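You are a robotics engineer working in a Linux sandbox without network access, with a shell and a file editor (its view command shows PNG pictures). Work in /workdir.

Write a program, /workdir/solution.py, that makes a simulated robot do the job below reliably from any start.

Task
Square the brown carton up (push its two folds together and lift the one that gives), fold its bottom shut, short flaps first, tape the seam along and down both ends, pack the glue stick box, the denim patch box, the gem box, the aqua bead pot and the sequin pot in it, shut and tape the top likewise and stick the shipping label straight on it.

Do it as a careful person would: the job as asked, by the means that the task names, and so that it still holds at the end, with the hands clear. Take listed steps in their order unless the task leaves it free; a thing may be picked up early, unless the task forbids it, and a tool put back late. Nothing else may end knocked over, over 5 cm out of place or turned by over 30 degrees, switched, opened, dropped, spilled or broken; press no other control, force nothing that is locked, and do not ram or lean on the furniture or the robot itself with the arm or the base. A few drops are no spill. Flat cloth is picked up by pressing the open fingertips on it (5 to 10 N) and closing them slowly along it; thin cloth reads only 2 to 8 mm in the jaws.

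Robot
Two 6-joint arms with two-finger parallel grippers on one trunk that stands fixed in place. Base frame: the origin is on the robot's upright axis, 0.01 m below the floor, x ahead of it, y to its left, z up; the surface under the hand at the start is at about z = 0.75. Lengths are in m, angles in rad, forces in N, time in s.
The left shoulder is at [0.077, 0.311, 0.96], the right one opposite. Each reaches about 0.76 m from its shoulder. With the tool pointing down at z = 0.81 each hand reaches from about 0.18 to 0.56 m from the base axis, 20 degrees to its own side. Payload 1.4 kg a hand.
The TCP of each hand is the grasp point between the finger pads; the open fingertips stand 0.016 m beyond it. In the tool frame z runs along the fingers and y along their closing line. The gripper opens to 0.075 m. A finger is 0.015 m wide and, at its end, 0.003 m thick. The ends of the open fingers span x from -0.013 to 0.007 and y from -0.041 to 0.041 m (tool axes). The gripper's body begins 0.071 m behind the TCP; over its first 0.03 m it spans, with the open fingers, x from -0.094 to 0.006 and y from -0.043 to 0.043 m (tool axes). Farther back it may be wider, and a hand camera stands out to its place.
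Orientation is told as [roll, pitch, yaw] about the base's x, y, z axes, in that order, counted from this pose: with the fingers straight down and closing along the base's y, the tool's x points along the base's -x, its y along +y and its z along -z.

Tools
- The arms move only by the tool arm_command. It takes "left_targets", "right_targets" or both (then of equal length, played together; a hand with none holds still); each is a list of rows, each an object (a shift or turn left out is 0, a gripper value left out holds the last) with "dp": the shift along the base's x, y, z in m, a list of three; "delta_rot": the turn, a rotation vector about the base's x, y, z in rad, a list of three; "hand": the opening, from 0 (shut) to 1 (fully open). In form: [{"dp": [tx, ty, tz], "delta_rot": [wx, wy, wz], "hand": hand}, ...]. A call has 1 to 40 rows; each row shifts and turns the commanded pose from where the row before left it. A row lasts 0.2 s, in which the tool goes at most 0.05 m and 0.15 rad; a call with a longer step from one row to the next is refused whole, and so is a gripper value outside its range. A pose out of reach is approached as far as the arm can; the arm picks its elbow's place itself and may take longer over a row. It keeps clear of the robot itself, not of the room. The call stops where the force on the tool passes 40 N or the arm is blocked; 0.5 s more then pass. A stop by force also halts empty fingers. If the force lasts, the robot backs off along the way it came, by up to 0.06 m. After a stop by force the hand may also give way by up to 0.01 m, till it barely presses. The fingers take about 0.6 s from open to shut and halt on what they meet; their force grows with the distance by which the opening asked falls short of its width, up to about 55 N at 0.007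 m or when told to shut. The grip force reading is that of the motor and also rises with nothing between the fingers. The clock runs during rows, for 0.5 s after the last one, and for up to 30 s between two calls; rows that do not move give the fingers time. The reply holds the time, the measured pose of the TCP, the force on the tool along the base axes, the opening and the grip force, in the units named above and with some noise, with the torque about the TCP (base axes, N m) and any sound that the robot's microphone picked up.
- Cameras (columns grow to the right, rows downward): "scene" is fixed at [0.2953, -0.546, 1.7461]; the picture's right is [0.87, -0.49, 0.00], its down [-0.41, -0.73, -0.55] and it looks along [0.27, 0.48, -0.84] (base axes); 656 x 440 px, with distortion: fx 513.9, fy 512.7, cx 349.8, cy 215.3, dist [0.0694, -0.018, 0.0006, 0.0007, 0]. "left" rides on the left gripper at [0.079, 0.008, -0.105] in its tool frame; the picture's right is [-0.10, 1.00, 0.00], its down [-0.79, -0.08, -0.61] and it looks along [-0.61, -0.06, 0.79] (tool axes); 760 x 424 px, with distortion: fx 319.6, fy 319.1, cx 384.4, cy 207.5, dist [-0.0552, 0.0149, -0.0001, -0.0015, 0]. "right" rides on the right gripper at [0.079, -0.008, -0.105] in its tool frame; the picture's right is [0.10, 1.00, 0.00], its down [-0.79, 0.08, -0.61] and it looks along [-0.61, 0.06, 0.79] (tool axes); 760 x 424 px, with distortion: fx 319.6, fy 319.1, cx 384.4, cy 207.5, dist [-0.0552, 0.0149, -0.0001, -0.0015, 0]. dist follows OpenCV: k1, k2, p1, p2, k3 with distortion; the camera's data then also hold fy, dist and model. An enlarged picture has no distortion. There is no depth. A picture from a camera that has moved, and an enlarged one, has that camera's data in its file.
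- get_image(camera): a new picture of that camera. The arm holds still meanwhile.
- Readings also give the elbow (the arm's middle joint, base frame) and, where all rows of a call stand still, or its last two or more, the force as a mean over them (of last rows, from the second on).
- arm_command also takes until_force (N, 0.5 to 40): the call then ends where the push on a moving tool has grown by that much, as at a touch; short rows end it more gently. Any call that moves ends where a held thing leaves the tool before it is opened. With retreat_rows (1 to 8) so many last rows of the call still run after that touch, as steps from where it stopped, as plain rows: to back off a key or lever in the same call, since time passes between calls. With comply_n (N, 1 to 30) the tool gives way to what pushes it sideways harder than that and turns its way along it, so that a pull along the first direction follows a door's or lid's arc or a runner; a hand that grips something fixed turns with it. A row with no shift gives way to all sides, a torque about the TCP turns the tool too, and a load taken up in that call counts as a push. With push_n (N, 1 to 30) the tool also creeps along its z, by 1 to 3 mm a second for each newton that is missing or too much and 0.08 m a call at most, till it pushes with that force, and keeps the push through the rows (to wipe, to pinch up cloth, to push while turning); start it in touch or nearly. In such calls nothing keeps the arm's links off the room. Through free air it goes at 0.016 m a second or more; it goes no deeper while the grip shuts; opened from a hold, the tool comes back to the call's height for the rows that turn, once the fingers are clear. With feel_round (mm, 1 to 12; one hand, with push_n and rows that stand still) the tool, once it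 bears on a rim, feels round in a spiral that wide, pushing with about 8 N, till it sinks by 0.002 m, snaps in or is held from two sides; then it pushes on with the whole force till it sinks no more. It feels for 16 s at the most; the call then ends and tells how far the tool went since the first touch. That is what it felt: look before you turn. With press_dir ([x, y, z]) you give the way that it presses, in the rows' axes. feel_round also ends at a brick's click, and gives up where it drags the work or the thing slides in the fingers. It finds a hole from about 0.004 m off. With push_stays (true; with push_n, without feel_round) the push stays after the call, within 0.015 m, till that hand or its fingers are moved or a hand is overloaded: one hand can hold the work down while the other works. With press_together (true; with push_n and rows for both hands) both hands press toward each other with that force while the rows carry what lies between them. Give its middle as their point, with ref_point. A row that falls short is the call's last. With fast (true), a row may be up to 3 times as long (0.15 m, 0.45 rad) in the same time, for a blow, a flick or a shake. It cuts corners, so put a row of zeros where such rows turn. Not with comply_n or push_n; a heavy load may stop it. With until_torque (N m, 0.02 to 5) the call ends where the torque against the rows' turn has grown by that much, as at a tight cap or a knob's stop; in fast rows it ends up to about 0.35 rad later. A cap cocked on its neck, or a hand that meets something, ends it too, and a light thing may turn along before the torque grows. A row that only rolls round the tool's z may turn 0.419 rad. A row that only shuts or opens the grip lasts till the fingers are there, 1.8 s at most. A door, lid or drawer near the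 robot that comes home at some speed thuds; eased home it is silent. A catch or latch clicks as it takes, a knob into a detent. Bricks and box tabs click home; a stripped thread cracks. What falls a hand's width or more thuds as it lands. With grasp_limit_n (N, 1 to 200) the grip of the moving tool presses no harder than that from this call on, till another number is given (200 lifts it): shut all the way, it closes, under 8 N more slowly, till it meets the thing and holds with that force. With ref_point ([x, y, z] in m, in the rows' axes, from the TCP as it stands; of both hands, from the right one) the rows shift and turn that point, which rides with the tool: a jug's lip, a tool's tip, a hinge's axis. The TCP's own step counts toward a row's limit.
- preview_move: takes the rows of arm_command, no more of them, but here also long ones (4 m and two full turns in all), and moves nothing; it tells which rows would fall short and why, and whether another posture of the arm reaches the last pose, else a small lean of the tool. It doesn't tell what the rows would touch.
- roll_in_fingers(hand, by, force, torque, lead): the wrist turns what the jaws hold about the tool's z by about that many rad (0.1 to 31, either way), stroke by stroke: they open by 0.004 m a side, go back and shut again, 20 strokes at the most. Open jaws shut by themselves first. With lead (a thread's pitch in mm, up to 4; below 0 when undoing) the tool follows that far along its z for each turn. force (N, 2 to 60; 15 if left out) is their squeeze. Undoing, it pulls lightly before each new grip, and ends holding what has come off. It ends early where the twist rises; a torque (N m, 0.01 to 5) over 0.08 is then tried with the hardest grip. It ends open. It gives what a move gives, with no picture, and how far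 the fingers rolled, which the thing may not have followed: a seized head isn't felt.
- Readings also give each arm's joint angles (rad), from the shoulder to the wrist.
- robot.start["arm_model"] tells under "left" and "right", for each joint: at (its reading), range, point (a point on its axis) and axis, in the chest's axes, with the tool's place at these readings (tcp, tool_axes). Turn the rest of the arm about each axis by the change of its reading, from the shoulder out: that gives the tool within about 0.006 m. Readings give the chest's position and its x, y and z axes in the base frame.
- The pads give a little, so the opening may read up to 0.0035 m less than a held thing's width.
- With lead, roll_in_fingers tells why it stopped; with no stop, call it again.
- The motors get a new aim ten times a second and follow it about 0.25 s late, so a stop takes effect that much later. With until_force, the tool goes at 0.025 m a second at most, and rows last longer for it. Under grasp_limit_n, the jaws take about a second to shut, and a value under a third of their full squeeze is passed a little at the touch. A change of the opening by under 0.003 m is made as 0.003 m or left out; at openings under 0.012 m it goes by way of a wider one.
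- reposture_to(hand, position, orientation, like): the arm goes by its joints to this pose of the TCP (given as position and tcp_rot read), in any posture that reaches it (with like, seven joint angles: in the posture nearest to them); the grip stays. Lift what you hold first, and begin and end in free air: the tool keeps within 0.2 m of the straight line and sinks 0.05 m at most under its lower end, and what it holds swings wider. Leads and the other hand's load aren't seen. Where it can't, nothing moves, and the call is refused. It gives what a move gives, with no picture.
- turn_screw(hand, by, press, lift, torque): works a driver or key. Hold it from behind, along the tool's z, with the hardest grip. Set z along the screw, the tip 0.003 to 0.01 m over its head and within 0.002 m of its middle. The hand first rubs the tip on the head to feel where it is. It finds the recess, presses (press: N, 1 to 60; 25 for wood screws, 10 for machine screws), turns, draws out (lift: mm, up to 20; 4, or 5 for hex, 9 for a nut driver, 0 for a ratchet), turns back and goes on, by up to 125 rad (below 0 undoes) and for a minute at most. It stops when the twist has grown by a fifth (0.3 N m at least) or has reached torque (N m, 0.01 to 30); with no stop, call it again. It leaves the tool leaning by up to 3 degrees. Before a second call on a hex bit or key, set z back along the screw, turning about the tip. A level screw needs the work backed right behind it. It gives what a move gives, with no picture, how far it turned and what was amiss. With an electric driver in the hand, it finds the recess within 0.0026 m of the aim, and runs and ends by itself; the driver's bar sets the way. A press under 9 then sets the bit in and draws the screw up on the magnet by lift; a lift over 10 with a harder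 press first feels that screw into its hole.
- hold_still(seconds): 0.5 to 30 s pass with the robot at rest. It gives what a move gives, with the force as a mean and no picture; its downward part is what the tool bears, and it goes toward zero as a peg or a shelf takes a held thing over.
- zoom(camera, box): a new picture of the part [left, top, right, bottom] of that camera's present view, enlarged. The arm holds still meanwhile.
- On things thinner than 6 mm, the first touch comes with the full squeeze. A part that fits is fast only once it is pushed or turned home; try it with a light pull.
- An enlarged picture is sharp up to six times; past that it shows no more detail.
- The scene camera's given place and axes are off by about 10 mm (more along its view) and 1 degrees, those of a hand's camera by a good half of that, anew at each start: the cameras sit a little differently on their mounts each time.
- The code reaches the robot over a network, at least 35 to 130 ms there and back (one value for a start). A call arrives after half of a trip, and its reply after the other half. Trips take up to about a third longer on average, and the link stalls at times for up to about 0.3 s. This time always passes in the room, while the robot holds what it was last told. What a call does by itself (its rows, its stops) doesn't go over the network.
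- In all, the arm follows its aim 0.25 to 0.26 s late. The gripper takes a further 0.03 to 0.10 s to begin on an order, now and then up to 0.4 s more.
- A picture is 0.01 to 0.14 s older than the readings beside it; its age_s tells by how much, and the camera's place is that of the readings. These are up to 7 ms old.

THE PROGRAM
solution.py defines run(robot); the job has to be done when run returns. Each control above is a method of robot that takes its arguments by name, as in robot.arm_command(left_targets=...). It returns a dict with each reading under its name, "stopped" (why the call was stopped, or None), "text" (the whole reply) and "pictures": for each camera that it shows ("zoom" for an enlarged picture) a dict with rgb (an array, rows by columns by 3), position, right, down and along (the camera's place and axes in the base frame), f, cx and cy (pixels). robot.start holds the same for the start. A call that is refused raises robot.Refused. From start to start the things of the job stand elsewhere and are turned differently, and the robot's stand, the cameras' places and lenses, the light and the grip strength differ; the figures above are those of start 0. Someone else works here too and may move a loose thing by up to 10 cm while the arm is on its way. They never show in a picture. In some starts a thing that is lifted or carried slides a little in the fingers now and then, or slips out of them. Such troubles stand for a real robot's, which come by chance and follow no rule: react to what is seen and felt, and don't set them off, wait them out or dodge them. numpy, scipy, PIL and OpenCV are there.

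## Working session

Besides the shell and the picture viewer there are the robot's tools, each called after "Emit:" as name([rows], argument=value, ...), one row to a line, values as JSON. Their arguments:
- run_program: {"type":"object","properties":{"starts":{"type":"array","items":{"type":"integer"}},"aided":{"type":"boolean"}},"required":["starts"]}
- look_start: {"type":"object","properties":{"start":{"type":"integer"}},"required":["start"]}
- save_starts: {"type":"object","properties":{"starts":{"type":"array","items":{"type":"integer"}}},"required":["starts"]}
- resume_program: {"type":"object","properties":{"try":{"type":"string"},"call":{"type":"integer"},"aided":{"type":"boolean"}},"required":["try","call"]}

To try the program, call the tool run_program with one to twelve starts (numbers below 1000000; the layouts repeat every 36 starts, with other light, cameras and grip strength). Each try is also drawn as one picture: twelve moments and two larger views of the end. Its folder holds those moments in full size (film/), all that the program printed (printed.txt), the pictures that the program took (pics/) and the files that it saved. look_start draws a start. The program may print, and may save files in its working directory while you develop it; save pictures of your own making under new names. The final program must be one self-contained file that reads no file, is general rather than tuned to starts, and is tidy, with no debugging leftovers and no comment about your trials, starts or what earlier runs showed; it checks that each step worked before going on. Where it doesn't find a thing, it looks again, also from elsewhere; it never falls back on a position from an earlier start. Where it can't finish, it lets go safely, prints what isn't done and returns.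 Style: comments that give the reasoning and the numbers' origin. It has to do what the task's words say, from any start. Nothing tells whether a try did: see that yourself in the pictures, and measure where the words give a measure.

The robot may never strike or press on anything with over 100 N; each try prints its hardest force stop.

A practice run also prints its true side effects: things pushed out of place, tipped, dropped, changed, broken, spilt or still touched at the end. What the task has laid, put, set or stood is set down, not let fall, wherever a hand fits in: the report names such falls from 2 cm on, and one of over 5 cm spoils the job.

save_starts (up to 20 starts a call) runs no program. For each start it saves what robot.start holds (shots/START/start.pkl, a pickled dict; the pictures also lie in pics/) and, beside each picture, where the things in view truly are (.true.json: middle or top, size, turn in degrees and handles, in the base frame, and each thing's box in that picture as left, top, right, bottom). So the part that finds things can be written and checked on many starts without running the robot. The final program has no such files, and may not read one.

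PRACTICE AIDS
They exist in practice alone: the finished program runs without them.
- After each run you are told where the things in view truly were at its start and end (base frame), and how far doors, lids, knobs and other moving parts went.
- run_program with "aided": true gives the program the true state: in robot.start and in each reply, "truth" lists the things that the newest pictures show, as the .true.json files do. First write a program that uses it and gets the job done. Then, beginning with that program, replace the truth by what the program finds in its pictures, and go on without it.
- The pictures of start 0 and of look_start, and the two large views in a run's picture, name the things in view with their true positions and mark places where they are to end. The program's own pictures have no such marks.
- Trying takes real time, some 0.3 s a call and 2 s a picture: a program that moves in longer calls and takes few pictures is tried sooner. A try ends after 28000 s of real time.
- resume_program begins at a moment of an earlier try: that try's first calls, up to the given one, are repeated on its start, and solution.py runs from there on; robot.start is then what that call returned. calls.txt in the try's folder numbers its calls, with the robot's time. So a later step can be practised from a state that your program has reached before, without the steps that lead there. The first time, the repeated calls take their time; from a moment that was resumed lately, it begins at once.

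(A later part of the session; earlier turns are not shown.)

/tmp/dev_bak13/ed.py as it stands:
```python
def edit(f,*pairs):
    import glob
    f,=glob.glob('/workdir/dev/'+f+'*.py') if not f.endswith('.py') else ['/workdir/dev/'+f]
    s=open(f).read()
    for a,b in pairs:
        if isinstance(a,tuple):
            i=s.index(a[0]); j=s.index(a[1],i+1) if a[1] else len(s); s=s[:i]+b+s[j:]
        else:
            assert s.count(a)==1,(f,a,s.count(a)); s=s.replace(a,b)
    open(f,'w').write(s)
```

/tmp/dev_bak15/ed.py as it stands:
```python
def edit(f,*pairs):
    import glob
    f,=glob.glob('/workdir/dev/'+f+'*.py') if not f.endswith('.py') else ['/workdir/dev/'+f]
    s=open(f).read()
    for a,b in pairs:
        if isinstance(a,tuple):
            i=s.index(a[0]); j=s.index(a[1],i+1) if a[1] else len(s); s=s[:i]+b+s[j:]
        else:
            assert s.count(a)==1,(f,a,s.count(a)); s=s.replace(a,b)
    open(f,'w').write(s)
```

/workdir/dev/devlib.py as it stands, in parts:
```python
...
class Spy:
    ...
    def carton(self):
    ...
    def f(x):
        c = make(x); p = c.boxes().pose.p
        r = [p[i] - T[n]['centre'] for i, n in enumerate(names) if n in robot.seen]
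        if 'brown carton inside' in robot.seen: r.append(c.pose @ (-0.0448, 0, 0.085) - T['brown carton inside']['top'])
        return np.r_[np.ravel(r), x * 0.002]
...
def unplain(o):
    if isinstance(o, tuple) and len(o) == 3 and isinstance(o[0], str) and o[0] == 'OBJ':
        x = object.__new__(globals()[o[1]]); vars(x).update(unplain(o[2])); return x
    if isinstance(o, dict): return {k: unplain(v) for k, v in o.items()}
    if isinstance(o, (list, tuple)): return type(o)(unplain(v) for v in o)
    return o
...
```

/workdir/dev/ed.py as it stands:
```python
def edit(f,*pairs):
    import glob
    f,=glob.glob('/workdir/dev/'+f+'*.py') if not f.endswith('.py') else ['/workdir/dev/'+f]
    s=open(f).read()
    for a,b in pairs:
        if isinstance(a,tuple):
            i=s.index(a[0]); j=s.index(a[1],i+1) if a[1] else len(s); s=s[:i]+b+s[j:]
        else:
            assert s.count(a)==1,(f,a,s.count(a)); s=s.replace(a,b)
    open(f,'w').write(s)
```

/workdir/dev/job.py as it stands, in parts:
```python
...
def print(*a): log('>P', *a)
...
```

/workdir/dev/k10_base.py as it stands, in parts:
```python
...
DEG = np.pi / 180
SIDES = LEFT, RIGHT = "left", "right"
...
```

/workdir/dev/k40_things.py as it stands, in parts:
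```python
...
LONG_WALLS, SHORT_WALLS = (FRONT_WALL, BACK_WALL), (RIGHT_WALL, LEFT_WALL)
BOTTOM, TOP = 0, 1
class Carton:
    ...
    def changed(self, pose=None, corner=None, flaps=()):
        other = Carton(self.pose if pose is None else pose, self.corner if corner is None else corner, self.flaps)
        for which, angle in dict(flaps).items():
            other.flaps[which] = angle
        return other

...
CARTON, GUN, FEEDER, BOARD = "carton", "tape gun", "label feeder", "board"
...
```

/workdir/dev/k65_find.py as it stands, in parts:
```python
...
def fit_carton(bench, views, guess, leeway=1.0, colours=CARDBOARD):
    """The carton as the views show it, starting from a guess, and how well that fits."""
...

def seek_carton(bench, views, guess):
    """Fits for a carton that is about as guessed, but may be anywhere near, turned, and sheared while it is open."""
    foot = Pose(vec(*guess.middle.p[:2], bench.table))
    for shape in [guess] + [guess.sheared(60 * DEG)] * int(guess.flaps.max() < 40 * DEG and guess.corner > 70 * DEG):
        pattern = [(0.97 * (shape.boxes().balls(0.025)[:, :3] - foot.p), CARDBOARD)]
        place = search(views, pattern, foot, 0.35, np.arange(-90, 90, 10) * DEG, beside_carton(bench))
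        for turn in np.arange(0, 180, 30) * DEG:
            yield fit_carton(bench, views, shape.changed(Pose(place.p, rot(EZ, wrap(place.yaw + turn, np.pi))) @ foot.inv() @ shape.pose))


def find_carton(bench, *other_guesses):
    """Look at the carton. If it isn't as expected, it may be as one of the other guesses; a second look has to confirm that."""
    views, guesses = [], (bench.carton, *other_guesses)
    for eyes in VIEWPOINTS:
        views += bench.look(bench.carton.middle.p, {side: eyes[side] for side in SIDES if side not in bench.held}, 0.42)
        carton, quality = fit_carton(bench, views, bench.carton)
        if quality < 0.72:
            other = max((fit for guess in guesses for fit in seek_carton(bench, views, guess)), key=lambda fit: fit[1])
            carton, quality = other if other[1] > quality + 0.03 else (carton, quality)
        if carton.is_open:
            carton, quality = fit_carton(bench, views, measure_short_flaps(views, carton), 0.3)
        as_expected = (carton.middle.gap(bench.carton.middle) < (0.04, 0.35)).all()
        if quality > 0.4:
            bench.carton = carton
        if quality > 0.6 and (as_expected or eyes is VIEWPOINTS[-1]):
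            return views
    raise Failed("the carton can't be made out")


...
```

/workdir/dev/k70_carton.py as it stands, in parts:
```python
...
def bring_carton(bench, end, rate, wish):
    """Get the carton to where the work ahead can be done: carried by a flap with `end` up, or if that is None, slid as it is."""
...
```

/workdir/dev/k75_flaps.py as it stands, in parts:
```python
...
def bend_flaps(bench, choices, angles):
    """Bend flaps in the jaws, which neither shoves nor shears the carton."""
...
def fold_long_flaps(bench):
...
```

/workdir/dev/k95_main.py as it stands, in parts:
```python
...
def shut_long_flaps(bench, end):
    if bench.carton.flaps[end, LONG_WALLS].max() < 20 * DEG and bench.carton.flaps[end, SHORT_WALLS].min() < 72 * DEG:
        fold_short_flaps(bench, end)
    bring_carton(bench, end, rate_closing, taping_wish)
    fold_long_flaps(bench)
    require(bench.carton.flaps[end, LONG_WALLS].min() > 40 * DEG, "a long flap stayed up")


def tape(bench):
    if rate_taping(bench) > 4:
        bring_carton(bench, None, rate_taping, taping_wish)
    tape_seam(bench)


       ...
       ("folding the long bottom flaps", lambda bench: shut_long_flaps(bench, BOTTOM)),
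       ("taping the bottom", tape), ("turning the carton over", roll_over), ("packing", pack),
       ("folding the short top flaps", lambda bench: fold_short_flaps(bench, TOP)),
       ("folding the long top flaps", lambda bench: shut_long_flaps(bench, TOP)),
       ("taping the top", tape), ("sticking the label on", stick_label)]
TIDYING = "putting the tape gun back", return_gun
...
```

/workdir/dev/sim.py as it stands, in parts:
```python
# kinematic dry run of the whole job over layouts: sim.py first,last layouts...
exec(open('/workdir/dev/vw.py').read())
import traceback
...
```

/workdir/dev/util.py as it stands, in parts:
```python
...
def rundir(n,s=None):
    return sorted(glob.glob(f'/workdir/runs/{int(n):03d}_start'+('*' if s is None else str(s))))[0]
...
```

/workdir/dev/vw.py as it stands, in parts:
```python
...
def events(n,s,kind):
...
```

```bash
cd /workdir && cat > /tmp/e1.py <<'EOF'
exec(open('/workdir/dev/ed.py').read())
edit('k65',('''def seek_carton(''','''def measure_long_flaps(bench, views, carton):
    """The best fit for a standing carton whose upper long flaps may be at any angle."""
    best = fit_carton(bench, views, carton, 0.3)
    for wall in LONG_WALLS:
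        other = max((fit_carton(bench, views, best[0].changed(flaps={(carton.up, wall): angle * DEG}), 0.3)
                     for angle in (-50, -25, 0, 25, 50, 70, 90)), key=lambda fit: fit[1])
        best = other if other[1] > best[1] + 0.03 else best
    return best


def seek_carton('''))
EOF
python3 /tmp/e1.py; dev/J "LAST=12; SUBST=False" 0; cat > /tmp/lf.py <<'EOF'
exec(open('/workdir/dev/vw.py').read())
for s in map(int,sys.argv[1:]):
  for e,load in events(67,s,'carton'):
    t,g=e['truth'],e['got']
    if t is None or g.up is None or e['step'] not in (4,5,9,10): continue
    b,V=load(); t0=time.time()
    c,q=fit_carton(b,V,g,0.3); out=f"{s} #{e['n']} st{e['step']} q{q:.2f}"
    for w in LONG_WALLS:
        F=[fit_carton(b,V,c.changed(flaps={(c.up,w):a*DEG}),0.3) for a in (-50,-25,0,25,50,70,90)]
        tr=t.flaps[c.up,w]/DEG
        good=max([f[1] for f in F if abs(f[0].flaps[c.up,w]/DEG-tr)<12] or [0]); bad=max([(f[1],f[0].flaps[c.up,w]/DEG) for f in F if abs(f[0].flaps[c.up,w]/DEG-tr)>=12])
        out+=f" | true {tr:.0f} got {c.flaps[c.up,w]/DEG:.0f} good {good-q:+.2f} bad {bad[0]-q:+.2f}@{bad[1]:.0f}"
    print(out,f'{time.time()-t0:.1f}s',flush=True)
EOF
OMP_NUM_THREADS=1 python3 /tmp/lf.py 0 11 30 14 4 2>&1 | cut -c1-150
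```

```text
0 #356 st4 q0.73 | true 53 got 46 good +0.00 bad -0.05@70 | true 53 got 50 good -0.01 bad -0.01@70 2.2s
0 #426 st5 q0.72 | true 90 got 90 good -0.00 bad +0.03@69 | true 90 got 90 good -0.00 bad -0.02@55 1.2s
0 #870 st9 q0.89 | true 1 got -0 good -0.00 bad -0.14@-63 | true 1 got 2 good -0.00 bad -0.05@-25 1.1s
0 #973 st9 q0.85 | true 20 got 19 good -0.00 bad -0.24@90 | true 1 got 90 good +0.10 bad -0.00@90 2.7s
0 #991 st9 q0.83 | true 15 got 14 good -0.00 bad -0.11@2 | true 1 got 90 good +0.09 bad +0.05@-25 2.1s
0 #1011 st9 q0.81 | true 15 got 15 good -0.00 bad -0.11@90 | true 1 got 90 good +0.11 bad +0.00@90 2.7s
0 #1046 st9 q0.67 | true 18 got 17 good +0.01 bad -0.11@90 | true -1 got 90 good +0.10 bad +0.02@90 2.6s
0 #1065 st9 q0.80 | true 17 got 15 good +0.00 bad -0.12@3 | true -1 got 90 good +0.14 bad +0.06@-25 2.2s
0 #1086 st9 q0.74 | true 17 got 17 good +0.02 bad -0.12@90 | true -1 got 90 good +0.20 bad +0.04@90 2.6s
0 #1106 st9 q0.72 | true 17 got 17 good -0.00 bad -0.02@90 | true 1 got 90 good +0.18 bad +0.00@24 2.5s
0 #1141 st9 q0.76 | true 15 got 15 good +0.00 bad -0.19@50 | true 1 got 90 good +0.11 bad +0.01@22 3.0s
0 #1152 st9 q0.71 | true 15 got 15 good +0.00 bad -0.08@90 | true 1 got 90 good +0.16 bad +0.04@24 2.1s
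0 #1163 st9 q0.67 | true 15 got 15 good +0.01 bad -0.09@90 | true 1 got 90 good +0.18 bad +0.04@23 2.2s
0 #1178 st9 q0.75 | true 16 got 14 good +0.01 bad -0.09@90 | true 1 got 90 good +0.15 bad +0.08@-50 2.2s
0 #1192 st9 q0.77 | true 16 got 17 good +0.01 bad -0.06@90 | true 1 got 90 good +0.16 bad +0.07@24 2.1s
0 #1206 st9 q0.71 | true 16 got 18 good -0.00 bad -0.04@90 | true 1 got 90 good +0.21 bad +0.11@20 2.3s
0 #1241 st9 q0.76 | true 15 got 15 good -0.01 bad -0.13@90 | true 1 got 90 good +0.15 bad -0.00@90 2.9s
0 #1257 st9 q0.75 | true 16 got 15 good +0.00 bad -0.06@50 | true 1 got 90 good +0.14 bad +0.07@-50 1.9s
0 #1278 st9 q0.85 | true 16 got 16 good +0.01 bad -0.18@-25 | true -1 got 90 good +0.08 bad +0.00@90 1.3s
11 #260 st4 q0.73 | true -1 got 0 good -0.00 bad -0.09@90 | true -1 got -2 good -0.01 bad -0.08@-48 1.9s
11 #316 st4 q0.79 | true -6 got -5 good +0.00 bad -0.06@23 | true 19 got 19 good +0.00 bad -0.06@52 1.9s
11 #333 st4 q0.73 | true -6 got -5 good -0.01 bad -0.13@90 | true 18 got 18 good -0.01 bad -0.12@90 2.0s
11 #369 st4 q0.73 | true 2 got 3 good +0.00 bad -0.07@23 | true 19 got 19 good -0.02 bad -0.09@49 1.0s
11 #387 st4 q0.70 | true 2 got 4 good -0.01 bad -0.14@90 | true 18 got 17 good -0.01 bad -0.13@1 2.0s
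11 #473 st4 q0.80 | true 53 got 54 good +0.01 bad -0.10@90 | true 53 got 54 good +0.01 bad -0.01@69 2.3s
11 #541 st5 q0.78 | true 90 got 90 good -0.01 bad -0.01@72 | true 90 got 90 good -0.01 bad -0.02@70 2.1s
11 #790 st9 q0.86 | true 1 got 2 good -0.00 bad +0.00@24 | true 1 got 1 good -0.01 bad -0.11@-51 2.0s
11 #808 st9 q0.88 | true 1 got 3 good -0.00 bad -0.05@90 | true 1 got -1 good -0.02 bad -0.10@-51 1.9s
11 #825 st9 q0.88 | true 1 got 3 good +0.01 bad +0.01@90 | true 1 got 1 good +0.00 bad -0.07@-50 1.9s
11 #842 st9 q0.89 | true 1 got 3 good +0.01 bad -0.10@90 | true 1 got 1 good -0.00 bad -0.13@90 2.1s
11 #917 st9 q0.93 | true 53 got 55 good -0.00 bad -0.10@25 | true 53 got 53 good -0.01 bad -0.05@90 2.0s
11 #946 st10 q0.93 | true 53 got 54 good -0.01 bad -0.11@25 | true 53 got 53 good -0.01 bad -0.04@90 2.0s
11 #1012 st10 q0.86 | true 90 got 90 good +0.01 bad -0.00@25 | true 90 got 90 good +0.01 bad -0.03@71 2.0s
30 #347 st4 q0.84 | true 54 got 55 good -0.01 bad -0.01@90 | true 54 got 55 good -0.01 bad -0.12@90 2.0s
30 #415 st5 q0.86 | true 90 got 90 good -0.01 bad -0.01@70 | true 90 got 90 good -0.01 bad -0.05@70 1.0s
30 #734 st9 q0.86 | true 1 got 2 good -0.01 bad -0.16@-24 | true 1 got 3 good -0.01 bad -0.06@22 2.0s
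30 #835 st9 q0.82 | true 30 got 30 good +0.00 bad -0.05@50 | true -14 got 93 good +0.09 bad +0.00@90 2.1s
30 #864 st9 q0.76 | true 30 got 31 good -0.01 bad -0.10@90 | true -14 got 93 good +0.10 bad -0.01@90 1.3s
30 #906 st9 q0.64 | true 30 got 29 good +0.00 bad -0.11@67 | true -19 got 93 good +0.08 bad +0.01@90 2.5s
30 #920 st9 q0.67 | true 30 got 28 good -0.03 bad -0.06@70 | true -19 got 93 good +0.07 bad +0.08@-3 2.0s
30 #934 st9 q0.68 | true 30 got 28 good -0.01 bad -0.06@70 | true -19 got 93 good +0.08 bad +0.03@-3 2.1s
30 #960 st9 q0.78 | true 30 got 29 good +0.00 bad -0.09@50 | true -19 got 93 good +0.15 bad +0.03@-48 2.1s
30 #1018 st9 q0.69 | true 30 got 31 good -0.00 bad -0.16@2 | true -46 got 93 good +0.19 bad -0.00@90 2.6s
30 #1047 st9 q0.56 | true 30 got 31 good +0.02 bad -0.08@90 | true -46 got 93 good +0.35 bad +0.03@-0 1.6s
30 #1072 st9 q0.63 | true 30 got 31 good +0.01 bad -0.10@90 | true -46 got 93 good +0.27 bad +0.01@90 3.0s
30 #1173 st9 q0.75 | true 53 got 55 good -0.00 bad +0.00@69 | true -58 got 53 good +0.16 bad +0.12@-35 1.1s
30 #1206 st10 q0.62 | true 53 got 50 good +0.01 bad -0.03@67 | true -58 got 90 good +0.30 bad +0.10@-42 2.4s
30 #1236 st10 q0.63 | true 53 got 53 good -0.00 bad -0.01@70 | true -58 got 90 good +0.26 bad +0.08@-32 2.1s
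30 #1246 st10 q0.60 | true 53 got 53 good +0.00 bad -0.01@70 | true -58 got 90 good +0.25 bad +0.05@-32 2.0s
30 #1289 st10 q0.60 | true 51 got 90 good +0.08 bad +0.01@70 | true -58 got 90 good +0.24 bad +0.04@-33 2.4s
30 #1319 st10 q0.57 | true 51 got 90 good +0.04 bad +0.04@70 | true -58 got 90 good +0.23 bad +0.07@-34 2.1s
30 #1338 st10 q0.62 | true 51 got 90 good +0.12 bad +0.01@70 | true -58 got 90 good +0.16 bad +0.07@-35 1.9s
30 #1368 st10 q0.57 | true 51 got 90 good +0.04 bad +0.03@70 | true -58 got 90 good +0.22 bad +0.10@-33 2.1s
30 #1392 st10 q0.62 | true 51 got 90 good +0.05 bad -0.01@70 | true -58 got 90 good +0.23 bad +0.01@-33 1.9s
30 #1418 st10 q0.56 | true 51 got 90 good +0.06 bad +0.06@70 | true -58 got 90 good +0.23 bad +0.10@-34 2.2s
30 #1442 st10 q0.60 | true 51 got 90 good +0.08 bad +0.01@90 | true -58 got 90 good +0.23 bad +0.02@-34 2.4s
30 #1472 st10 q0.56 | true 51 got 90 good +0.03 bad +0.03@70 | true -58 got 90 good +0.25 bad +0.09@-32 2.2s
4 #235 st4 q0.87 | true -1 got -1 good +0.00 bad -0.26@-47 | true -1 got -2 good +0.00 bad -0.12@-25 1.8s
4 #313 st4 q0.88 | true 54 got 53 good -0.02 bad -0.02@70 | true 54 got 53 good -0.00 bad -0.04@90 2.0s
4 #376 st5 q0.89 | true 90 got 90 good -0.01 bad -0.01@71 | true 90 got 90 good -0.01 bad -0.02@71 2.0s
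4 #826 st9 q0.93 | true 1 got 6 good -0.01 bad -0.03@-25 | true -1 got -2 good -0.00 bad -0.17@-25 2.0s
4 #911 st9 q0.88 | true 53 got 52 good -0.00 bad -0.03@70 | true 53 got 51 good -0.00 bad -0.04@69 2.0s
4 #977 st10 q0.89 | true 90 got 90 good -0.00 bad -0.02@0 | true 90 got 90 good -0.00 bad -0.05@70 1.0s
4 #1040 st10 q0.90 | true 90 got 90 good +0.01 bad -0.01@0 | true 90 got 90 good +0.01 bad -0.04@56 2.0s
4 #1103 st10 q0.91 | true 90 got 90 good -0.03 bad -0.02@0 | true 90 got 90 good -0.03 bad -0.05@56 1.9s
4 #1166 st10 q0.90 | true 90 got 90 good -0.02 bad -0.02@0 | true 90 got 90 good -0.02 bad -0.05@70 1.9s
```

```bash
cd /workdir && cat dev/k85*.py; dev/F | cut -c1-300
```

```text
# ----------------------------------------------------------------------------
# Packing
# ----------------------------------------------------------------------------
ITEM_GRIP = 12.0
# Two rows along the carton. The fingers' roots leave no room to set anything nearer to a long wall.
SLOTS = {"aqua bead pot": (-0.087, -0.034), "gem box": (-0.074, 0.036), "sequin pot": (-0.03, -0.034),
         "glue stick box": (0.03, 0.037), "denim patch box": (0.056, -0.033)}


def carton_floor(bench):
    return Pose(vec(*bench.carton.lid.p[:2], bench.table + 2 * CARD), bench.carton.lid.R)


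def opening_for(name):
    return min(ITEM_SIZES[name][1] + 0.026, FULL_OPENING)


def slanted(grips, angles, opening):
    """The jaws may close at a slant, since the thing rights itself; the lower fingertip has to stay over the ground."""
    return grips.turned(angles[:, None] * EX).shifted(np.outer(np.maximum(TIP[2] + 0.002 + opening / 2 * np.abs(angles) - grips.p[:, 2], 0), EZ))


def item_grips(bench, name, steepest, choices):
    """Ways to pick a thing up, each with each of some other `choices`: the hand's pose, the grip, its lean, the choice and the cost."""
    long, wide, high = ITEM_SIZES[name]
    turn, lean, slant, along, choice = grid(
        np.arange(0, 360, 20 if long == wide else 180) * DEG, np.arange(-20, steepest + 1, 5) * DEG,
        np.linspace(-1, 1, 7) * (12 if "pot" in name else 18) * DEG, [0] if "pot" in name else np.linspace(-1, 1, 7) * (long / 2 - 0.014), choices)
    grips = Pose(vec(along, 0, max(0.02, high - 0.012)), down(0, lean))
    picks = bench.places[name] @ planar(0, 0, 0, turn) @ slanted(grips, slant, opening_for(name))
    return picks, grips, lean, choice, (slant / 0.2) ** 2 + (along / 0.04) ** 2 + lean**2


def plan_packing(bench, name):
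    wide, (x, y), floor = ITEM_SIZES[name][1], SLOTS[ITEM_OF[name]], carton_floor(bench)
    pick, grip, lean, inward, cost = item_grips(bench, name, 40, vec(3, 8, 13) * DEG)
    put = floor @ planar(x, y, 0, np.pi) @ slanted(grip, -np.sign(y) * inward, wide)
    # On the way in, hand and camera keep to the middle; up there the arm reaches only with a leaning hand, the more so the farther off.
    root = floor.inv() @ ARM_ROOT[LEFT]
    least, aside = np.interp(length(root[:2]), (0.46, 0.57), (0.3, 0.7)), 0.6 * unit(root)[1]
    entry = [floor @ Pose(vec(-0.09 * np.sin(a), -0.07 * b, z), down(np.pi, a, b))
             for a, b, z in ((np.maximum(lean, least + 0.3), aside, 0.215), (np.maximum(lean, least), 0.6 * aside, 0.11))]
    strokes = stacked([pick.shifted(0.05 * EZ), pick, *entry, put.shifted(0.04 * EZ), put], 1)
    score, plan = bench.weigh({LEFT: (strokes, cost + (inward / 0.25) ** 2)}, {LEFT: [opening_for(name) - 0.01] * 2 + [wide - 0.01] * 4},
                              touched=(CARTON, name, BOARD), alone=True)
    return score, (plan,)


def plan_fetching(bench, name):
    """Scored plan for moving a thing to a free place within easy reach, wholly on the board or wholly off it."""
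    x, y, yaw = grid(np.arange(0.3, 0.55, 0.015), np.arange(0.1, 0.55, 0.015), np.arange(-60, 91, 30) * DEG)
    points = planar(x, y, bench.table, yaw)[:, None] @ border(*ITEM_SIZES[name][:2], 0)
    off_board = bench.things([BOARD]).distance(points)
    on_board = off_board.max(1) < 0.001
    places = planar(x, y, bench.table + BOARD_HEIGHT * on_board, yaw)
    costs = (((x - 0.42) / 0.08) ** 2 + ((y - 0.36) / 0.2) ** 2 + 0.2 * yaw**2 + crowding(bench.without(name).without(BOARD), points, 0.04)
             + excess(bench.carton.boxes().distance(points).min(1), 0.12, -0.03) + footing(bench, places.p + 0.03 * EX))
    place = places[np.where(on_board | (off_board.min(1) > 0.025), costs, np.inf).argmin()]
    pick, grip, _, turn, cost = item_grips(bench, name, 60, (0, np.pi))
    put = place @ planar(0, 0, 0, turn) @ grip
    strokes = stacked([pick.shifted(0.05 * EZ), pick, put.shifted(0.05 * EZ), put], 1)
    score, plan = bench.weigh({LEFT: (strokes, cost)}, {LEFT: opening_for(name) - 0.01}, touched=(name, BOARD), alone=True)
    return score, (plan, place)


def rate_putting(bench, name):
    """How well a thing would go in, if it lay within easy reach."""
    return plan_packing(bench.supposing(places={name: planar(0.42, 0.38, bench.table + 0.05, np.pi / 2)}), name)[0]


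def rate_packing(bench):
    return plan_bend(bench, bench.carton.left_to_right(SHORT_WALLS), OUTWARD)[0] + sum(rate_putting(bench, item) for item in ITEMS) / 2


def packing_wish(x, y, yaw):
    return ((x - 0.42) / 0.05) ** 2 + (y / 0.08) ** 2 + ((yaw - 40) / 30) ** 2


def move_item(bench, name, what, make_plan):
    """Take a thing and set it down as the plan says, and go back the way that the hand came. Returns the plan's details."""
    arms, wide = bench.arms, ITEM_SIZES[name][1]
    plan, *details = approach(bench, name, f"{what} the {name}", lambda: [make_plan(bench, name)], opening_for(name))
    stroke = plan[LEFT]
    bench.take(LEFT, name, stroke[1], wide - 0.001, ITEM_GRIP)
    bench.travel({LEFT: stroke[2]})
    arms.move({LEFT: stroke[2:-1]}, speed=0.06)
    arms.settle(LEFT, tolerance=0.003, tries=2)
    arms.move({LEFT: stroke[-1]}, speed=0.04)
    bench.check_hold(LEFT)
    require(arms.pose(LEFT).p[2] - stroke[-1].p[2] < 0.045, f"the {name} did not go down")
    bench.forget_hold(LEFT)
    arms.jaws({LEFT: wide + 0.008})
    arms.move({LEFT: stroke[-2:1:-1]}, speed=0.08)
    return details


def draw_nearer(bench, name):
    """Hook the shut fingertips behind a thing that is too far to grip, and pull it toward the left arm."""
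    def plans():
        place, (long, wide, high) = bench.places[name], ITEM_SIZES[name]
        out = unit((place.p - ARM_ROOT[LEFT]) * (1, 1, 0))
        out = out if long == wide else place.R[:, 1] * np.sign(place.R[:, 1] @ out)
        tips = place.p + np.outer(wide / 2 + vec(0.025, 0.025, -0.085, -0.075), out) + np.outer(0.009 + vec(0.05, 0, 0, 0.05), EZ)
        cost = tilt(ATTITUDES) ** 2 + 2 * dot(ATTITUDES[..., 0], out) ** 2 + excess(overhang(ATTITUDES, -out), 0.55, 0.2)
        score, plan = bench.weigh({LEFT: (Pose(tips, ATTITUDES[:, None]) @ Pose(-TIP), cost)}, {LEFT: 0}, touched=(name, BOARD), alone=True)
        return [(score, (plan,))]

    stroke = approach(bench, name, f"reach the {name}", plans, 0)[0][LEFT]
    bench.arms.settle(LEFT)
    for pose in stroke[1:]:
        bench.arms.move({LEFT: pose}, speed=0.04)
    find(bench, name, stroke[2].p)


def pack_item(bench, name):
    """Where the thing is hard to get at, the carton is first carried away from it or the thing is brought nearer."""
    def awkwardness():
        return plan_packing(bench, name)[0] - rate_putting(bench, name)

    if bench.carton.boxes().distance(bench.places[name].p) < 0.12 and awkwardness() > 4:
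        bring_carton(bench, TOP, lambda there: plan_packing(there, name)[0] + rate_packing(there), packing_wish)
    if awkwardness() > 4 and plan_fetching(bench, name)[0] > 4:
        draw_nearer(bench, name)
    if awkwardness() > max(plan_fetching(bench, name)[0] + 1, 3):
        bench.places[name], = move_item(bench, name, "fetch", plan_fetching)
    move_item(bench, name, "pack", plan_packing)
    bench.packed.add(ITEM_OF[name])
    find_carton(bench)


def shown_inside(bench, items):
    """Those of the items that show in the carton: by their colour or, the upright pots in the order given, by a lid."""
    floor, cell = carton_floor(bench), 0.004
    view, = bench.look(floor.p, {RIGHT: EZ}, 0.36)
    seen = sample(view.colours, view.project(floor @ vec(np.arange(-LONG / 2, LONG / 2, cell)[:, None], np.arange(-SHORT / 2, SHORT / 2, cell), 0.03)), HIDDEN)
    coloured = {item: ndimage.binary_opening(seen & colour > 0, np.ones((2, 2))) for item, colour in ITEM_COLOURS.items()}
    boxes = np.any([cv2.morphologyEx(np.uint8(mask), cv2.MORPH_CLOSE, np.ones((13, 13))) for mask in coloured.values()], 0)
    lids = ndimage.binary_opening((seen & (WHITE | MIXED) > 0) & ~boxes, np.ones((3, 3))).sum() * cell**2 / (np.pi * 0.024**2)
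    shown = [item for item in items if coloured[item].sum() > 15]
    return shown + [item for item in items if "pot" in item and item not in shown][:int(lids + 0.7)]


def take_stock(bench):
    """Look into the carton, and on the table for whatever is neither there nor in a known place."""
    gone = sorted(set(ITEMS) - set(map(ITEM_OF.get, bench.places)), key=lambda item: item not in bench.packed)
    inside, near = shown_inside(bench, gone), bench.let_go_at
    bench.packed.update(inside)
    for item in set(gone) - set(inside):
        views = sum((look_about(bench, near, eyes, 0.6) for eyes in VIEWPOINTS), [])
        if locate(bench, [item + how for how in WAYS_TO_LIE], views, near, 0.5):
            bench.packed.discard(item)


def pack(bench):
    if not bench.packed:
        bring_carton(bench, TOP, rate_packing, packing_wish)
    if bench.carton.flaps[TOP, SHORT_WALLS].max() > -12 * DEG:
        # The hand with its camera is nearly as long as the carton, so the short flaps have to make way.
        bend_flaps(bench, [bench.carton.left_to_right(SHORT_WALLS)], OUTWARD)
    while waiting := [name for name in bench.places if name in ITEM_OF]:
        pack_item(bench, min(waiting, key=lambda name: plan_packing(bench, name)[0]))
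    take_stock(bench)
    require(bench.packed == set(ITEMS), "not all things are in the carton")
0 (.44,-.08,28) (.44,-.08,43) (.40,-.04,58) (.44,-.08,43)
4 (.46,-.12,23) (.44,-.12,38) pack-denim-patch-box:6.8! pack-glue-stick-box:8.0! (.44,-.08,58) (.44,-.12,38)
21 (.44,-.12,23) (.44,-.12,38) pack-glue-stick-box:6.8! pack-denim-patch-box:7.2! (.42,-.10,8) (.44,-.12,38)
```

```bash
cd /workdir && cat dev/k20*.py; sed -n '/^class Arm/,$p' dev/k30*.py
```

```text
# ----------------------------------------------------------------------------
# Moving the arms
# ----------------------------------------------------------------------------
ROW_TIME, MAX_ROWS, FULL_OPENING = 0.2, 40, 0.075
ROW_LIMIT = vec(0.049, 0.147)
JOINT_STIFFNESS = vec(80, 80, 80, 10, 10, 10)  # N m per rad between command and reading
# Friction leaves each joint this far (rad) behind its command, and farther per N m that it bears.
JOINT_LAG = vec(0.008, 0.007, 0.006, 0.015, 0.013, 0.015)
LAG_PER_TORQUE = vec(0.002, 0.0022, 0.0026, 0.008, 0.012, 0.012)
MAX_TRIM = vec(4, 4, 4, 1.5, 1.5, 0.5) / JOINT_STIFFNESS  # so that a blocked hand presses some 10 N harder at most
# The links give behind their motors, unseen by the readings but seen by the hand cameras.
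JOINT_FLEX = vec(0.05, 0.045, 0.02, 0.6, 0.7, 0.85) * DEG  # per N m
JOINT_PLAY = vec(0.14, 0.1, 0.12, 0.03, 0.09, 0.04) * DEG


def give(motor_torque):
    return JOINT_FLEX * motor_torque + JOINT_PLAY * np.tanh(motor_torque / 0.05)


def hand_value(width):
    return float(np.clip(width / FULL_OPENING, 0, 1))


class Arms:
    """Absolute moves of the true hands on top of the robot's relative rows.

    `aim` is where a hand is wanted. What is `sent` differs from it, joint by joint, by the joint's
    zero offset, by the lag that friction causes in the direction that the joint is `going`, by the
    bend that makes the soft joint exert the wanted `push`, and by a `trim` from the readings.
    """

    def __init__(self, robot):
        self.robot, self.reply = robot, robot.start
        self.width = {side: self.opening(side) for side in SIDES}
        self.point = {side: TIP for side in SIDES}  # where the push acts, in tool axes
        self.burden = {side: (ZERO, ZERO) for side in SIDES}  # the force that holds a load up, and where it acts
        self.berth = 0.0  # grows when the robot cuts a move short to keep clear of itself, so that the next plan differs
        self.aim, self.sent, self.going, self.trim, self.push, self.wanted = {}, {}, {}, {}, {}, {}
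        for side in SIDES:
            self.resync(side)

    def resync(self, side):
        """After a stop the robot takes the read pose as its command."""
        self.sent[side] = read_pose(self.reply, side)
        self.aim[side] = self.pose(side)
        self.going[side], self.trim[side], self.push[side] = np.zeros(6), np.zeros(6), ZERO
        self.wanted[side] = self.joints(side)

    def anchor(self, side):
        """After a row that fell short the robot's command is unknown; this sets it outright. For free air."""
        self.resync(side)
        try:
            self.reply = self.robot.reposture_to(hand=side, position=self.reply[side + "_position"],
                                                 orientation=self.reply[side + "_tcp_rot"],
                                                 like=self.reply[side + "_joint angles"])
        except self.robot.Refused:
            pass

    def joints(self, side, reading=None):
        """The true joint angles, for the newest or a given reading of the TCP."""
        read = arm_posture(side, read_pose(self.reply, side) if reading is None else reading)[0]
        torque = JOINT_STIFFNESS * (arm_posture(side, self.sent[side])[0] - read) - weight_torque(side, read)
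        return read + JOINT_ZERO[side] - give(torque)

    def pose(self, side):
        return tool_pose(side, self.joints(side))

    def force(self, side):
        return np.array(self.reply.get(side + "_mean force", self.reply[side + "_ft_force"]))

    def opening(self, side):
        return self.reply[side + "_gripper_width"]

    def _lead(self, side, goal, push):
        q, room = arm_posture(side, goal)
        if room < -0.05 and room < margin(side, self.aim[side]) - 0.01:
            raise Failed(f"the {side} hand can't reach {np.round(goal.p, 3)}")
        extra = bearing(side, q, [(push, self.point[side]), self.burden[side]])
        torque = extra - weight_torque(side, q)
        q = q + extra / JOINT_STIFFNESS
        change = q - self.wanted[side]
        self.going[side] = np.clip(self.going[side] + change / 0.008, -1, 1)
        self.trim[side] = self.trim[side] * np.exp(-np.abs(change) / 0.2)
        self.aim[side], self.push[side], self.wanted[side] = goal, push, q
        lag = (JOINT_LAG + LAG_PER_TORQUE * np.abs(torque)) * self.going[side] + self.trim[side]
        q = q - JOINT_ZERO[side] + lag + give(torque + lag * JOINT_STIFFNESS)
        return tool_pose(side, np.clip(q, JOINT_LOW + (0.005, 0.005, 0.3, 0.005, 0.005, 0.005), JOINT_HIGH - 0.005))

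    def play(self, paths, widths=None, push=None, **options):
        """Run lists of poses, one per row. `push` gives, per hand, the force that it is to exert by the last row."""
        widths, push = widths or {}, push or {}
        paths = {**{side: [self.aim[side]] for side in {**widths, **push}}, **paths}
        count = max(map(len, paths.values()))
        self.width.update(widths)
        pushes = {side: np.linspace(self.push[side], push.get(side, self.push[side]), count + 1)[1:] for side in paths}
        steps, last = [], dict(self.sent)
        for i in range(count):
            goal = {side: self._lead(side, path[min(i, len(path) - 1)], pushes[side][i])
                    for side, path in paths.items()}
            n = int(max((last[side].gap(goal[side]) / ROW_LIMIT).max() for side in paths)) + 1
            steps += [{side: last[side].toward(goal[side], (k + 1) / n) for side in paths} for k in range(n)]
            last = goal
        for first in range(0, len(steps), MAX_ROWS):
            rows = {side: [] for side in paths}
            for step in steps[first:first + MAX_ROWS]:
                for side, goal in step.items():
                    here, self.sent[side] = self.sent[side], goal
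                    rows[side].append({"dp": (goal.p - here.p).tolist(), "delta_rot": here.turn_to(goal).tolist(),
                                       **({"hand": hand_value(widths[side])} if side in widths else {})})
            self._send(rows, options)

    def _send(self, rows, options):
        self.reply = self.robot.arm_command(**{side + "_targets": rows[side] for side in rows}, **options)
        moving = any("dp" in each[0] for each in rows.values())
        if self.reply["stopped"] or moving and "out of reach" in self.reply["text"]:
            for side in rows:
                self.resync(side)
            self.berth = min(self.berth + 0.003 * ("would meet" in self.reply["text"]), 0.006)
            raise Failed(f"a move was cut short ({self.reply['stopped'] or 'out of reach'})")

    def move(self, goals, widths=None, speed=0.18, **options):
        """Straight moves through one or more waypoints per hand, played together, easing out."""
        goals = {side: [g] if isinstance(g, Pose) and not g.shape else list(g) for side, g in goals.items()}
        count = max(map(len, goals.values()))
        points = {side: stacked([self.aim[side]] + g + g[-1:] * (count - len(g))) for side, g in goals.items()}
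        step = (speed * ROW_TIME, min(0.13, 6 * speed * ROW_TIME))
        rows = np.max([(p[:-1].gap(p[1:]) / step).max(-1) for p in points.values()], 0)
        marks = np.r_[0, np.cumsum(rows + 1e-6)]
        tail = min(0.7, 0.5 * marks[-1])
        cruise = marks[-1] - tail
        times = np.r_[np.linspace(0, cruise, int(cruise) + 2)[1:], cruise + 0.7 * tail, marks[-1]]
        share, leg = np.modf(np.minimum(np.interp(times, marks, np.arange(count + 1)), count - 1e-9))
        leg = leg.astype(int)
        return self.play({side: p[leg].toward(p[leg + 1], share) for side, p in points.items()}, widths, **options)

    def press(self, push, rows=3):
        """Change the pushes without going anywhere."""
        return self.play({side: [self.aim[side]] * rows for side in push}, push=push)

    def jaws(self, widths, **options):
        """Open or shut fingers. A row that does nothing else lasts till they are there."""
        self.width.update(widths)
        self._send({side: [{"hand": hand_value(width)}] for side, width in widths.items()}, options)

    def settle(self, *sides, tolerance=0.002, tries=4):
        """Trim the commands until the hands are at their aims. For hands that nothing fixed holds back."""
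        for _ in range(tries):
            off = [side for side in sides if length(self.pose(side).p - self.aim[side].p) > tolerance]
            if not off:
                return
            for side in off:
                error = arm_posture(side, self.aim[side])[0] - self.joints(side)
                # A joint that is led the right way and still short needs more lead.
                self.trim[side] = np.clip(self.trim[side] + error * np.where(self.going[side] * error > 0, 0.8, 0.3), -MAX_TRIM, MAX_TRIM)
                self.going[side] = np.clip(self.going[side] + error / 0.008, -1, 1)
            self.play({side: [self.aim[side]] * 2 for side in off})
class Arm:
    """An arm with its jaws at an `opening`, carrying the balls `load` and exerting `efforts`. `berth` is added room to the robot itself."""

    def __init__(self, side, opening, load, efforts, berth):
        self.side, self.opening, self.load, self.berth = side, opening, load, berth
        self.efforts = [(force, point) for force, point in efforts if force.any()]

    def true_balls(self, q):
        return arm_balls(self.side, q, self.opening, self.load)

    def sent_balls(self, q):
        """Where its command lies. The robot keeps clear of itself by that, and cuts short the rows that don't."""
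        bend = bearing(self.side, q, self.efforts) / JOINT_STIFFNESS if self.efforts else 0
        centres, radii = arm_balls(self.side, q + bend - JOINT_ZERO[self.side], self.opening)
        return centres - ROOT_SHIFT[self.side], radii + self.berth

    def at(self, pose):
        q = arm_posture(self.side, pose)[0]
        return self.true_balls(q), self.sent_balls(q)


def gaps_between(balls, fixed_balls):
    (centres, radii), (others, sizes) = balls, fixed_balls
    squared = dot(centres, centres)[..., None] + dot(others, others) - 2 * centres @ others.T
    return np.sqrt(np.abs(squared)) - radii[:, None] - sizes


class Space:
    """What an `arm` has to keep clear of.

    `avoid` is never to be touched. `work` may be touched by the fingertips and the load, and come the
    closer to the hand the nearer it is to the tips. `other` holds the other arm's balls, if it is near.
    """

    def __init__(self, arm, avoid, work=Boxes(), other=None):
        self.side, self.arm, self.avoid, self.work, self.other = arm.side, arm, avoid, work, other

    def spare(self, q, firmness=1):
        """By how much (m) each posture is clearer than it needs to be. Overlaps with `avoid` count `firmness` times."""
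        (centres, radii), sent = self.arm.true_balls(q), self.arm.sent_balls(q)
        own = slice(AT_TIP, len(radii) - len(self.arm.load))
        from_tip = length(centres[..., own, :] - centres[..., :2, :].mean(-2, keepdims=True)) - self.arm.opening / 2
        gaps = (self.avoid + ROBOT_BODY).distance(centres) - radii
        spares = [np.minimum(gaps, firmness * gaps) - 0.012,
                  self.work.distance(centres[..., own, :]) - radii[own] - np.clip(0.15 * (from_tip - 0.06), -0.005, 0.012),
                  3 * (ROBOT_BODY.distance(sent[0]) - sent[1] - 0.013)]
        if self.other:
            # The robot wants some 0.015 round the links, 0.03 to a finger, and each command leads by 0.006 for friction.
            thinner, thicker = np.sort(np.broadcast_arrays(radii[:len(sent[1]), None], radii[:len(sent[1])]), 0)
            wanted = 0.005 + (thicker > HAND_BALLS[:, 3].max()) * np.maximum(0.043 - thinner, 0.025)
            spares += [gaps_between((centres, radii), self.other[0]).min(-1) - 0.016,
                       2 * (gaps_between(sent, self.other[1]) - wanted).min(-1)]
        return np.min([spare.min(-1) for spare in spares], 0)

    def route(self, start, goal):
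        """A clear way between two poses as a list of poses."""
        rng = np.random.default_rng(0)
        ends = np.clip(arm_posture(self.side, stacked([start, goal]))[0], JOINT_LOW, JOINT_HIGH)
        firmness = 6  # a finger that goes right through a flap overlaps it by a few millimetres only
        at_ends = np.minimum(self.spare(ends, firmness) - 0.002, 0.006)
        shares = np.linspace(0, 1, 9)[1:, None]
        vias = np.array([ends[0] * (1 - s) + ends[1] * s for s in (1 / 3, 2 / 3)])
        raised = stacked([start, goal])[None].shifted(vec(0, 0, [0.03, 0.06, 0.1, 0.15, 0.2])[:, None])
        tries = np.concatenate([vias[None], arm_posture(self.side, raised)[0]])
        for attempt in range(16):
            tries = np.clip(tries, np.minimum(JOINT_LOW + (0.1, 0.1, 0.5, 0.1, 0.1, 0.1), ends.min(0)),
                            np.maximum(JOINT_HIGH - 0.1, ends.max(0)))
            knots = np.concatenate([np.broadcast_to(ends[:1], (len(tries), 1, 6)), tries,
                                    np.broadcast_to(ends[1:], (len(tries), 1, 6))], 1)
            q = (knots[:, :-1, None] * (1 - shares) + knots[:, 1:, None] * shares).reshape(len(tries), -1, 6)
            poses = tool_pose(self.side, q)
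            away = length(poses.p[..., None, :] - (start.p, goal.p))
            need = np.minimum((at_ends * np.exp(-(away / 0.05) ** 2 * (at_ends < 0)) + 0.15 * away).min(-1), 0.012)
            short = np.maximum(need - self.spare(q, firmness), 0)
            # The rows give poses, not joints, so the way must not need a second posture for any of them.
            short += 0.05 * (np.abs(arm_posture(self.side, poses)[0] - q).max(-1) > 0.01)
            score = 300 * (short.max(1) + short.mean(1)) + length(np.diff(knots, axis=1) * (2, 2, 1.5, 1, 1, 0.4)).sum(1)
            pick = score.argmin()
            if short[pick].max() < 0.002 and attempt != 1:
                break
            spread = rng.choice([0.05, 0.15, 0.4], (60, 1, 1))
            noise = rng.normal(size=(60, 2, 6)) * 0.7 + rng.normal(size=(60, 1, 6)) * 0.7
            tries = np.concatenate([tries[pick:pick + 1], tries[pick] + spread * noise])
        if short[pick].max() > 0.014:
            raise Failed(f"the {self.side} hand has no clear way to {np.round(goal.p, 3)}")
        return list(poses[pick][:-1]) + [goal]


def best_stroke(spaces, strokes, cost):
    """Index and score of the best among strokes, a (candidates, steps) stack of TCP poses, with a space per step.

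    To its `cost` is added: 0 if it is well within reach and clear, about 1 where it only just is, more beyond.
    """
    bound = np.broadcast_to(cost, len(strokes)).astype(float)
    room = np.full(len(strokes), np.inf)
    for step in range(len(spaces)):
        alive = np.flatnonzero((room > 0) & (bound < HOPELESS))
        room[alive] = np.minimum(room[alive], margin(spaces[0].side, strokes[alive, step]))
    bound += np.where(room > 0, excess(room, 0.25, -0.16), HOPELESS)
    order, best = np.argsort(bound), (0, HOPELESS)
    steps = list(range(len(spaces)))
    for first in range(0, len(order), 150):
        batch = order[first:first + 150]
        if bound[batch[0]] >= best[1]:
            break
        score = bound[batch]
        for step in list(steps):
            space = spaces[step]
            spare = space.spare(arm_posture(space.side, strokes[batch, step])[0])
            score = np.maximum(score, bound[batch] + excess(spare, 0.008, -0.012))
            keep = score < best[1]
            batch, score = batch[keep], score[keep]
            if keep.mean() < 0.5:  # the step that rules out most is tried first from now on
                steps.insert(0, steps.pop(steps.index(step)))
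            if not len(batch):
                break
        else:
            best = batch[score.argmin()], score.min()
    return best


def tilt(R):
    return np.arccos(np.clip(-R[..., 2, 2], -1, 1))


def overhang(R, toward, up=EZ):
    """By what angle the shut fingers lean out over their tip in a direction. One of their edges slopes by 42 degrees."""
    edges = apply(R[..., None, :, :], [[0, 0.13, -1], [0, -0.13, -1], [-0.9, 0.13, -1], [-0.9, -0.13, -1]])
    return np.arctan2(dot(edges, toward), dot(edges, up)).max(-1)


# The ways to hold the hand among which a step chooses.
ATTITUDES = down(*grid(np.arange(-165, 181, 15) * DEG, np.arange(-40, 101, 10) * DEG, np.arange(-70, 71, 10) * DEG))
```

```bash
cd /workdir && cat > /tmp/e1.py <<'EOF'
exec(open('/workdir/dev/ed.py').read())
edit('k65',('best[1] + 0.03 else best\n    return best','best[1] + 0.045 else best\n    return best'),
('''        if carton.is_open:
''','''        if carton.up is not None:
            carton, quality = measure_long_flaps(bench, views, carton, quality)
        if carton.is_open:
'''),
('''def measure_long_flaps(bench, views, carton):
    """The best fit for a standing carton whose upper long flaps may be at any angle."""
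    best = fit_carton(bench, views, carton, 0.3)
''','''def measure_long_flaps(bench, views, carton, quality):
    """The standing carton's fit, or one with quite other angles of the upper long flaps if that is clearly better."""
    best = carton, quality
'''))
edit('k95',('''    bring_carton(bench, end, rate_closing, taping_wish)
    fold_long_flaps(bench)
''','''    bring_carton(bench, end, rate_closing, taping_wish)
    for wall in LONG_WALLS:
        if (angle := bench.carton.flaps[end, wall] / DEG) < -15:
            bend_flaps(bench, [{side: wall} for side in SIDES], (*np.linspace(angle, 25, 4)[1:], 0))
    fold_long_flaps(bench)
'''),
('''def tape(bench):
''','''def tape(bench, end):
    if bench.carton.up != end or bench.carton.flaps[end, LONG_WALLS].min() < 40 * DEG:
        shut_long_flaps(bench, end)
'''),
('("taping the bottom", tape)','("taping the bottom", lambda bench: tape(bench, BOTTOM))'),('("taping the top", tape)','("taping the top", lambda bench: tape(bench, TOP))'))
EOF
python3 /tmp/e1.py; dev/X 67 9 11 | cut -c1-170 | head -50
```

```text
> STEP 11 #1318 t=2662
> #1323 C (.440,-.037,47) up1 c90 90,90,90,90 90,90,90,90 | moved d[-3 -2 0] r1 c1 f-0@3 
> #1364 C (.515,-.038,49) up1 c90 90,90,90,90 90,90,90,90 | moved d[-5 2 0] r1 c0 f-0@3 
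> take the label 4.6
> stick the label on 53.9
>P While sticking the label on: there is no way to stick the label on.
> #1400 C (.515,-.038,49) up1 c90 90,90,90,90 90,90,90,90 | moved d[-3 -2 0] r1 c1 f-0@3 
> stick the label on 53.8
>P While sticking the label on: there is no way to stick the label on.
> #1412 C (.515,-.038,49) up1 c90 90,90,90,90 90,90,90,90 | moved d[-3 0 0] r1 c1 f-0@3 
> stick the label on 53.9
>P While sticking the label on: there is no way to stick the label on.
> #1424 C (.515,-.038,49) up1 c90 90,90,90,90 90,90,90,90 | moved d[-2 0 0] r1 c2 f-0@3 
> stick the label on 53.8
>P While sticking the label on: there is no way to stick the label on.
> #1436 C (.515,-.038,49) up1 c90 90,90,90,90 90,90,90,90 | moved d[-2 0 0] r1 c2 f-0@3 
> stick the label on 53.8
>P While sticking the label on: there is no way to stick the label on.
> GAVE UP 11
```

```bash
cd /workdir && dev/J "LAST=12; SUBST=False" 0; cat dev/X; d=$(python3 -c "
exec(open('dev/off.py').read()); print(rundir(67,9))"); echo $d; sed -n '/STEP 11/,/stick the label on 53.9/p' $d/printed.txt | cut -c1-140 | grep -v "^#" | head -30; cat > /tmp/l9.py <<'EOF'
exec(open('/workdir/dev/vw.py').read())
__name__='x'
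S=pickle.load(open(rundir(67,9)+'/events.pkl','rb'))
E=[e for e in S if e['step']==11]
print([(e['kind'],e['n']) for e in E])
for e in E[:4]:
    st=unplain(e['state']); f=st['places'][FEEDER]; print(e['n'],f.p.round(3),round(f.yaw/DEG),st['label_grip'] and (st['label_grip'].p.round(3),st['label_grip'].R[:,2].round(2)), st['places'][GUN].p.round(3),st['places'][BOARD].p.round(3), st['edge'].p.round(3))
EOF
python3 /tmp/l9.py
```

```text
#!/bin/bash
# X run start step [step2]: the '>' lines of a step
f=/workdir/runs/$(printf %03d $1)_start$2/log.txt
awk -v a=$3 -v z=${4:-$3} '/^> STEP/{on=($3>=a&&$3<=z)} on' $f | grep -E "${G:-^>}" | sed -E 's/  +/ /g; s/\[ /[/g; s/\| seen.*[0-9] (BAD)?/\1/; s/0\./\./g' | cut -c1-${W:-150}
/workdir/runs/067_start9
[('carton', 1323), ('moved', 1340), ('carton', 1364), ('carton', 1400), ('carton', 1412), ('carton', 1424), ('carton', 1436)]
1323 [ 0.576 -0.315  0.723] -14 None [ 0.324 -0.651  0.723] [0.564 0.301 0.723] [0.185 0.    0.723]
1340 [ 0.581 -0.315  0.718] -13 None [ 0.324 -0.651  0.723] [0.564 0.301 0.723] [0.185 0.    0.723]
1364 [ 0.581 -0.315  0.718] -13 None [ 0.324 -0.651  0.723] [0.564 0.301 0.723] [0.185 0.    0.723]Traceback (most recent call last):
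  File "/tmp/l9.py", line 7, in <module>
    st=unplain(e['state']); f=st['places'][FEEDER]; print(e['n'],f.p.round(3),round(f.yaw/DEG),st['label_grip'] and (st['label_grip'].p.round(3),st['label_grip'].R[:,2].round(2)), st['places'][GUN].p.round(3),st['places'][BOARD].p.round(3), st['edge'].p.round(3))
                                                                                               ^^^^^^^^^^^^^^^^^^^^^^^^^^^^^^^^^^^^^^^^^^^^^^^^^^^^^^^^^^^^^^^^^^^^^^^^^^^^^^^^^^^
  File "/workdir/dev/k10_base.py", line 101, in __len__
    return self.shape[0]
           ~~~~~~~~~~^^^
IndexError: tuple index out of range
```

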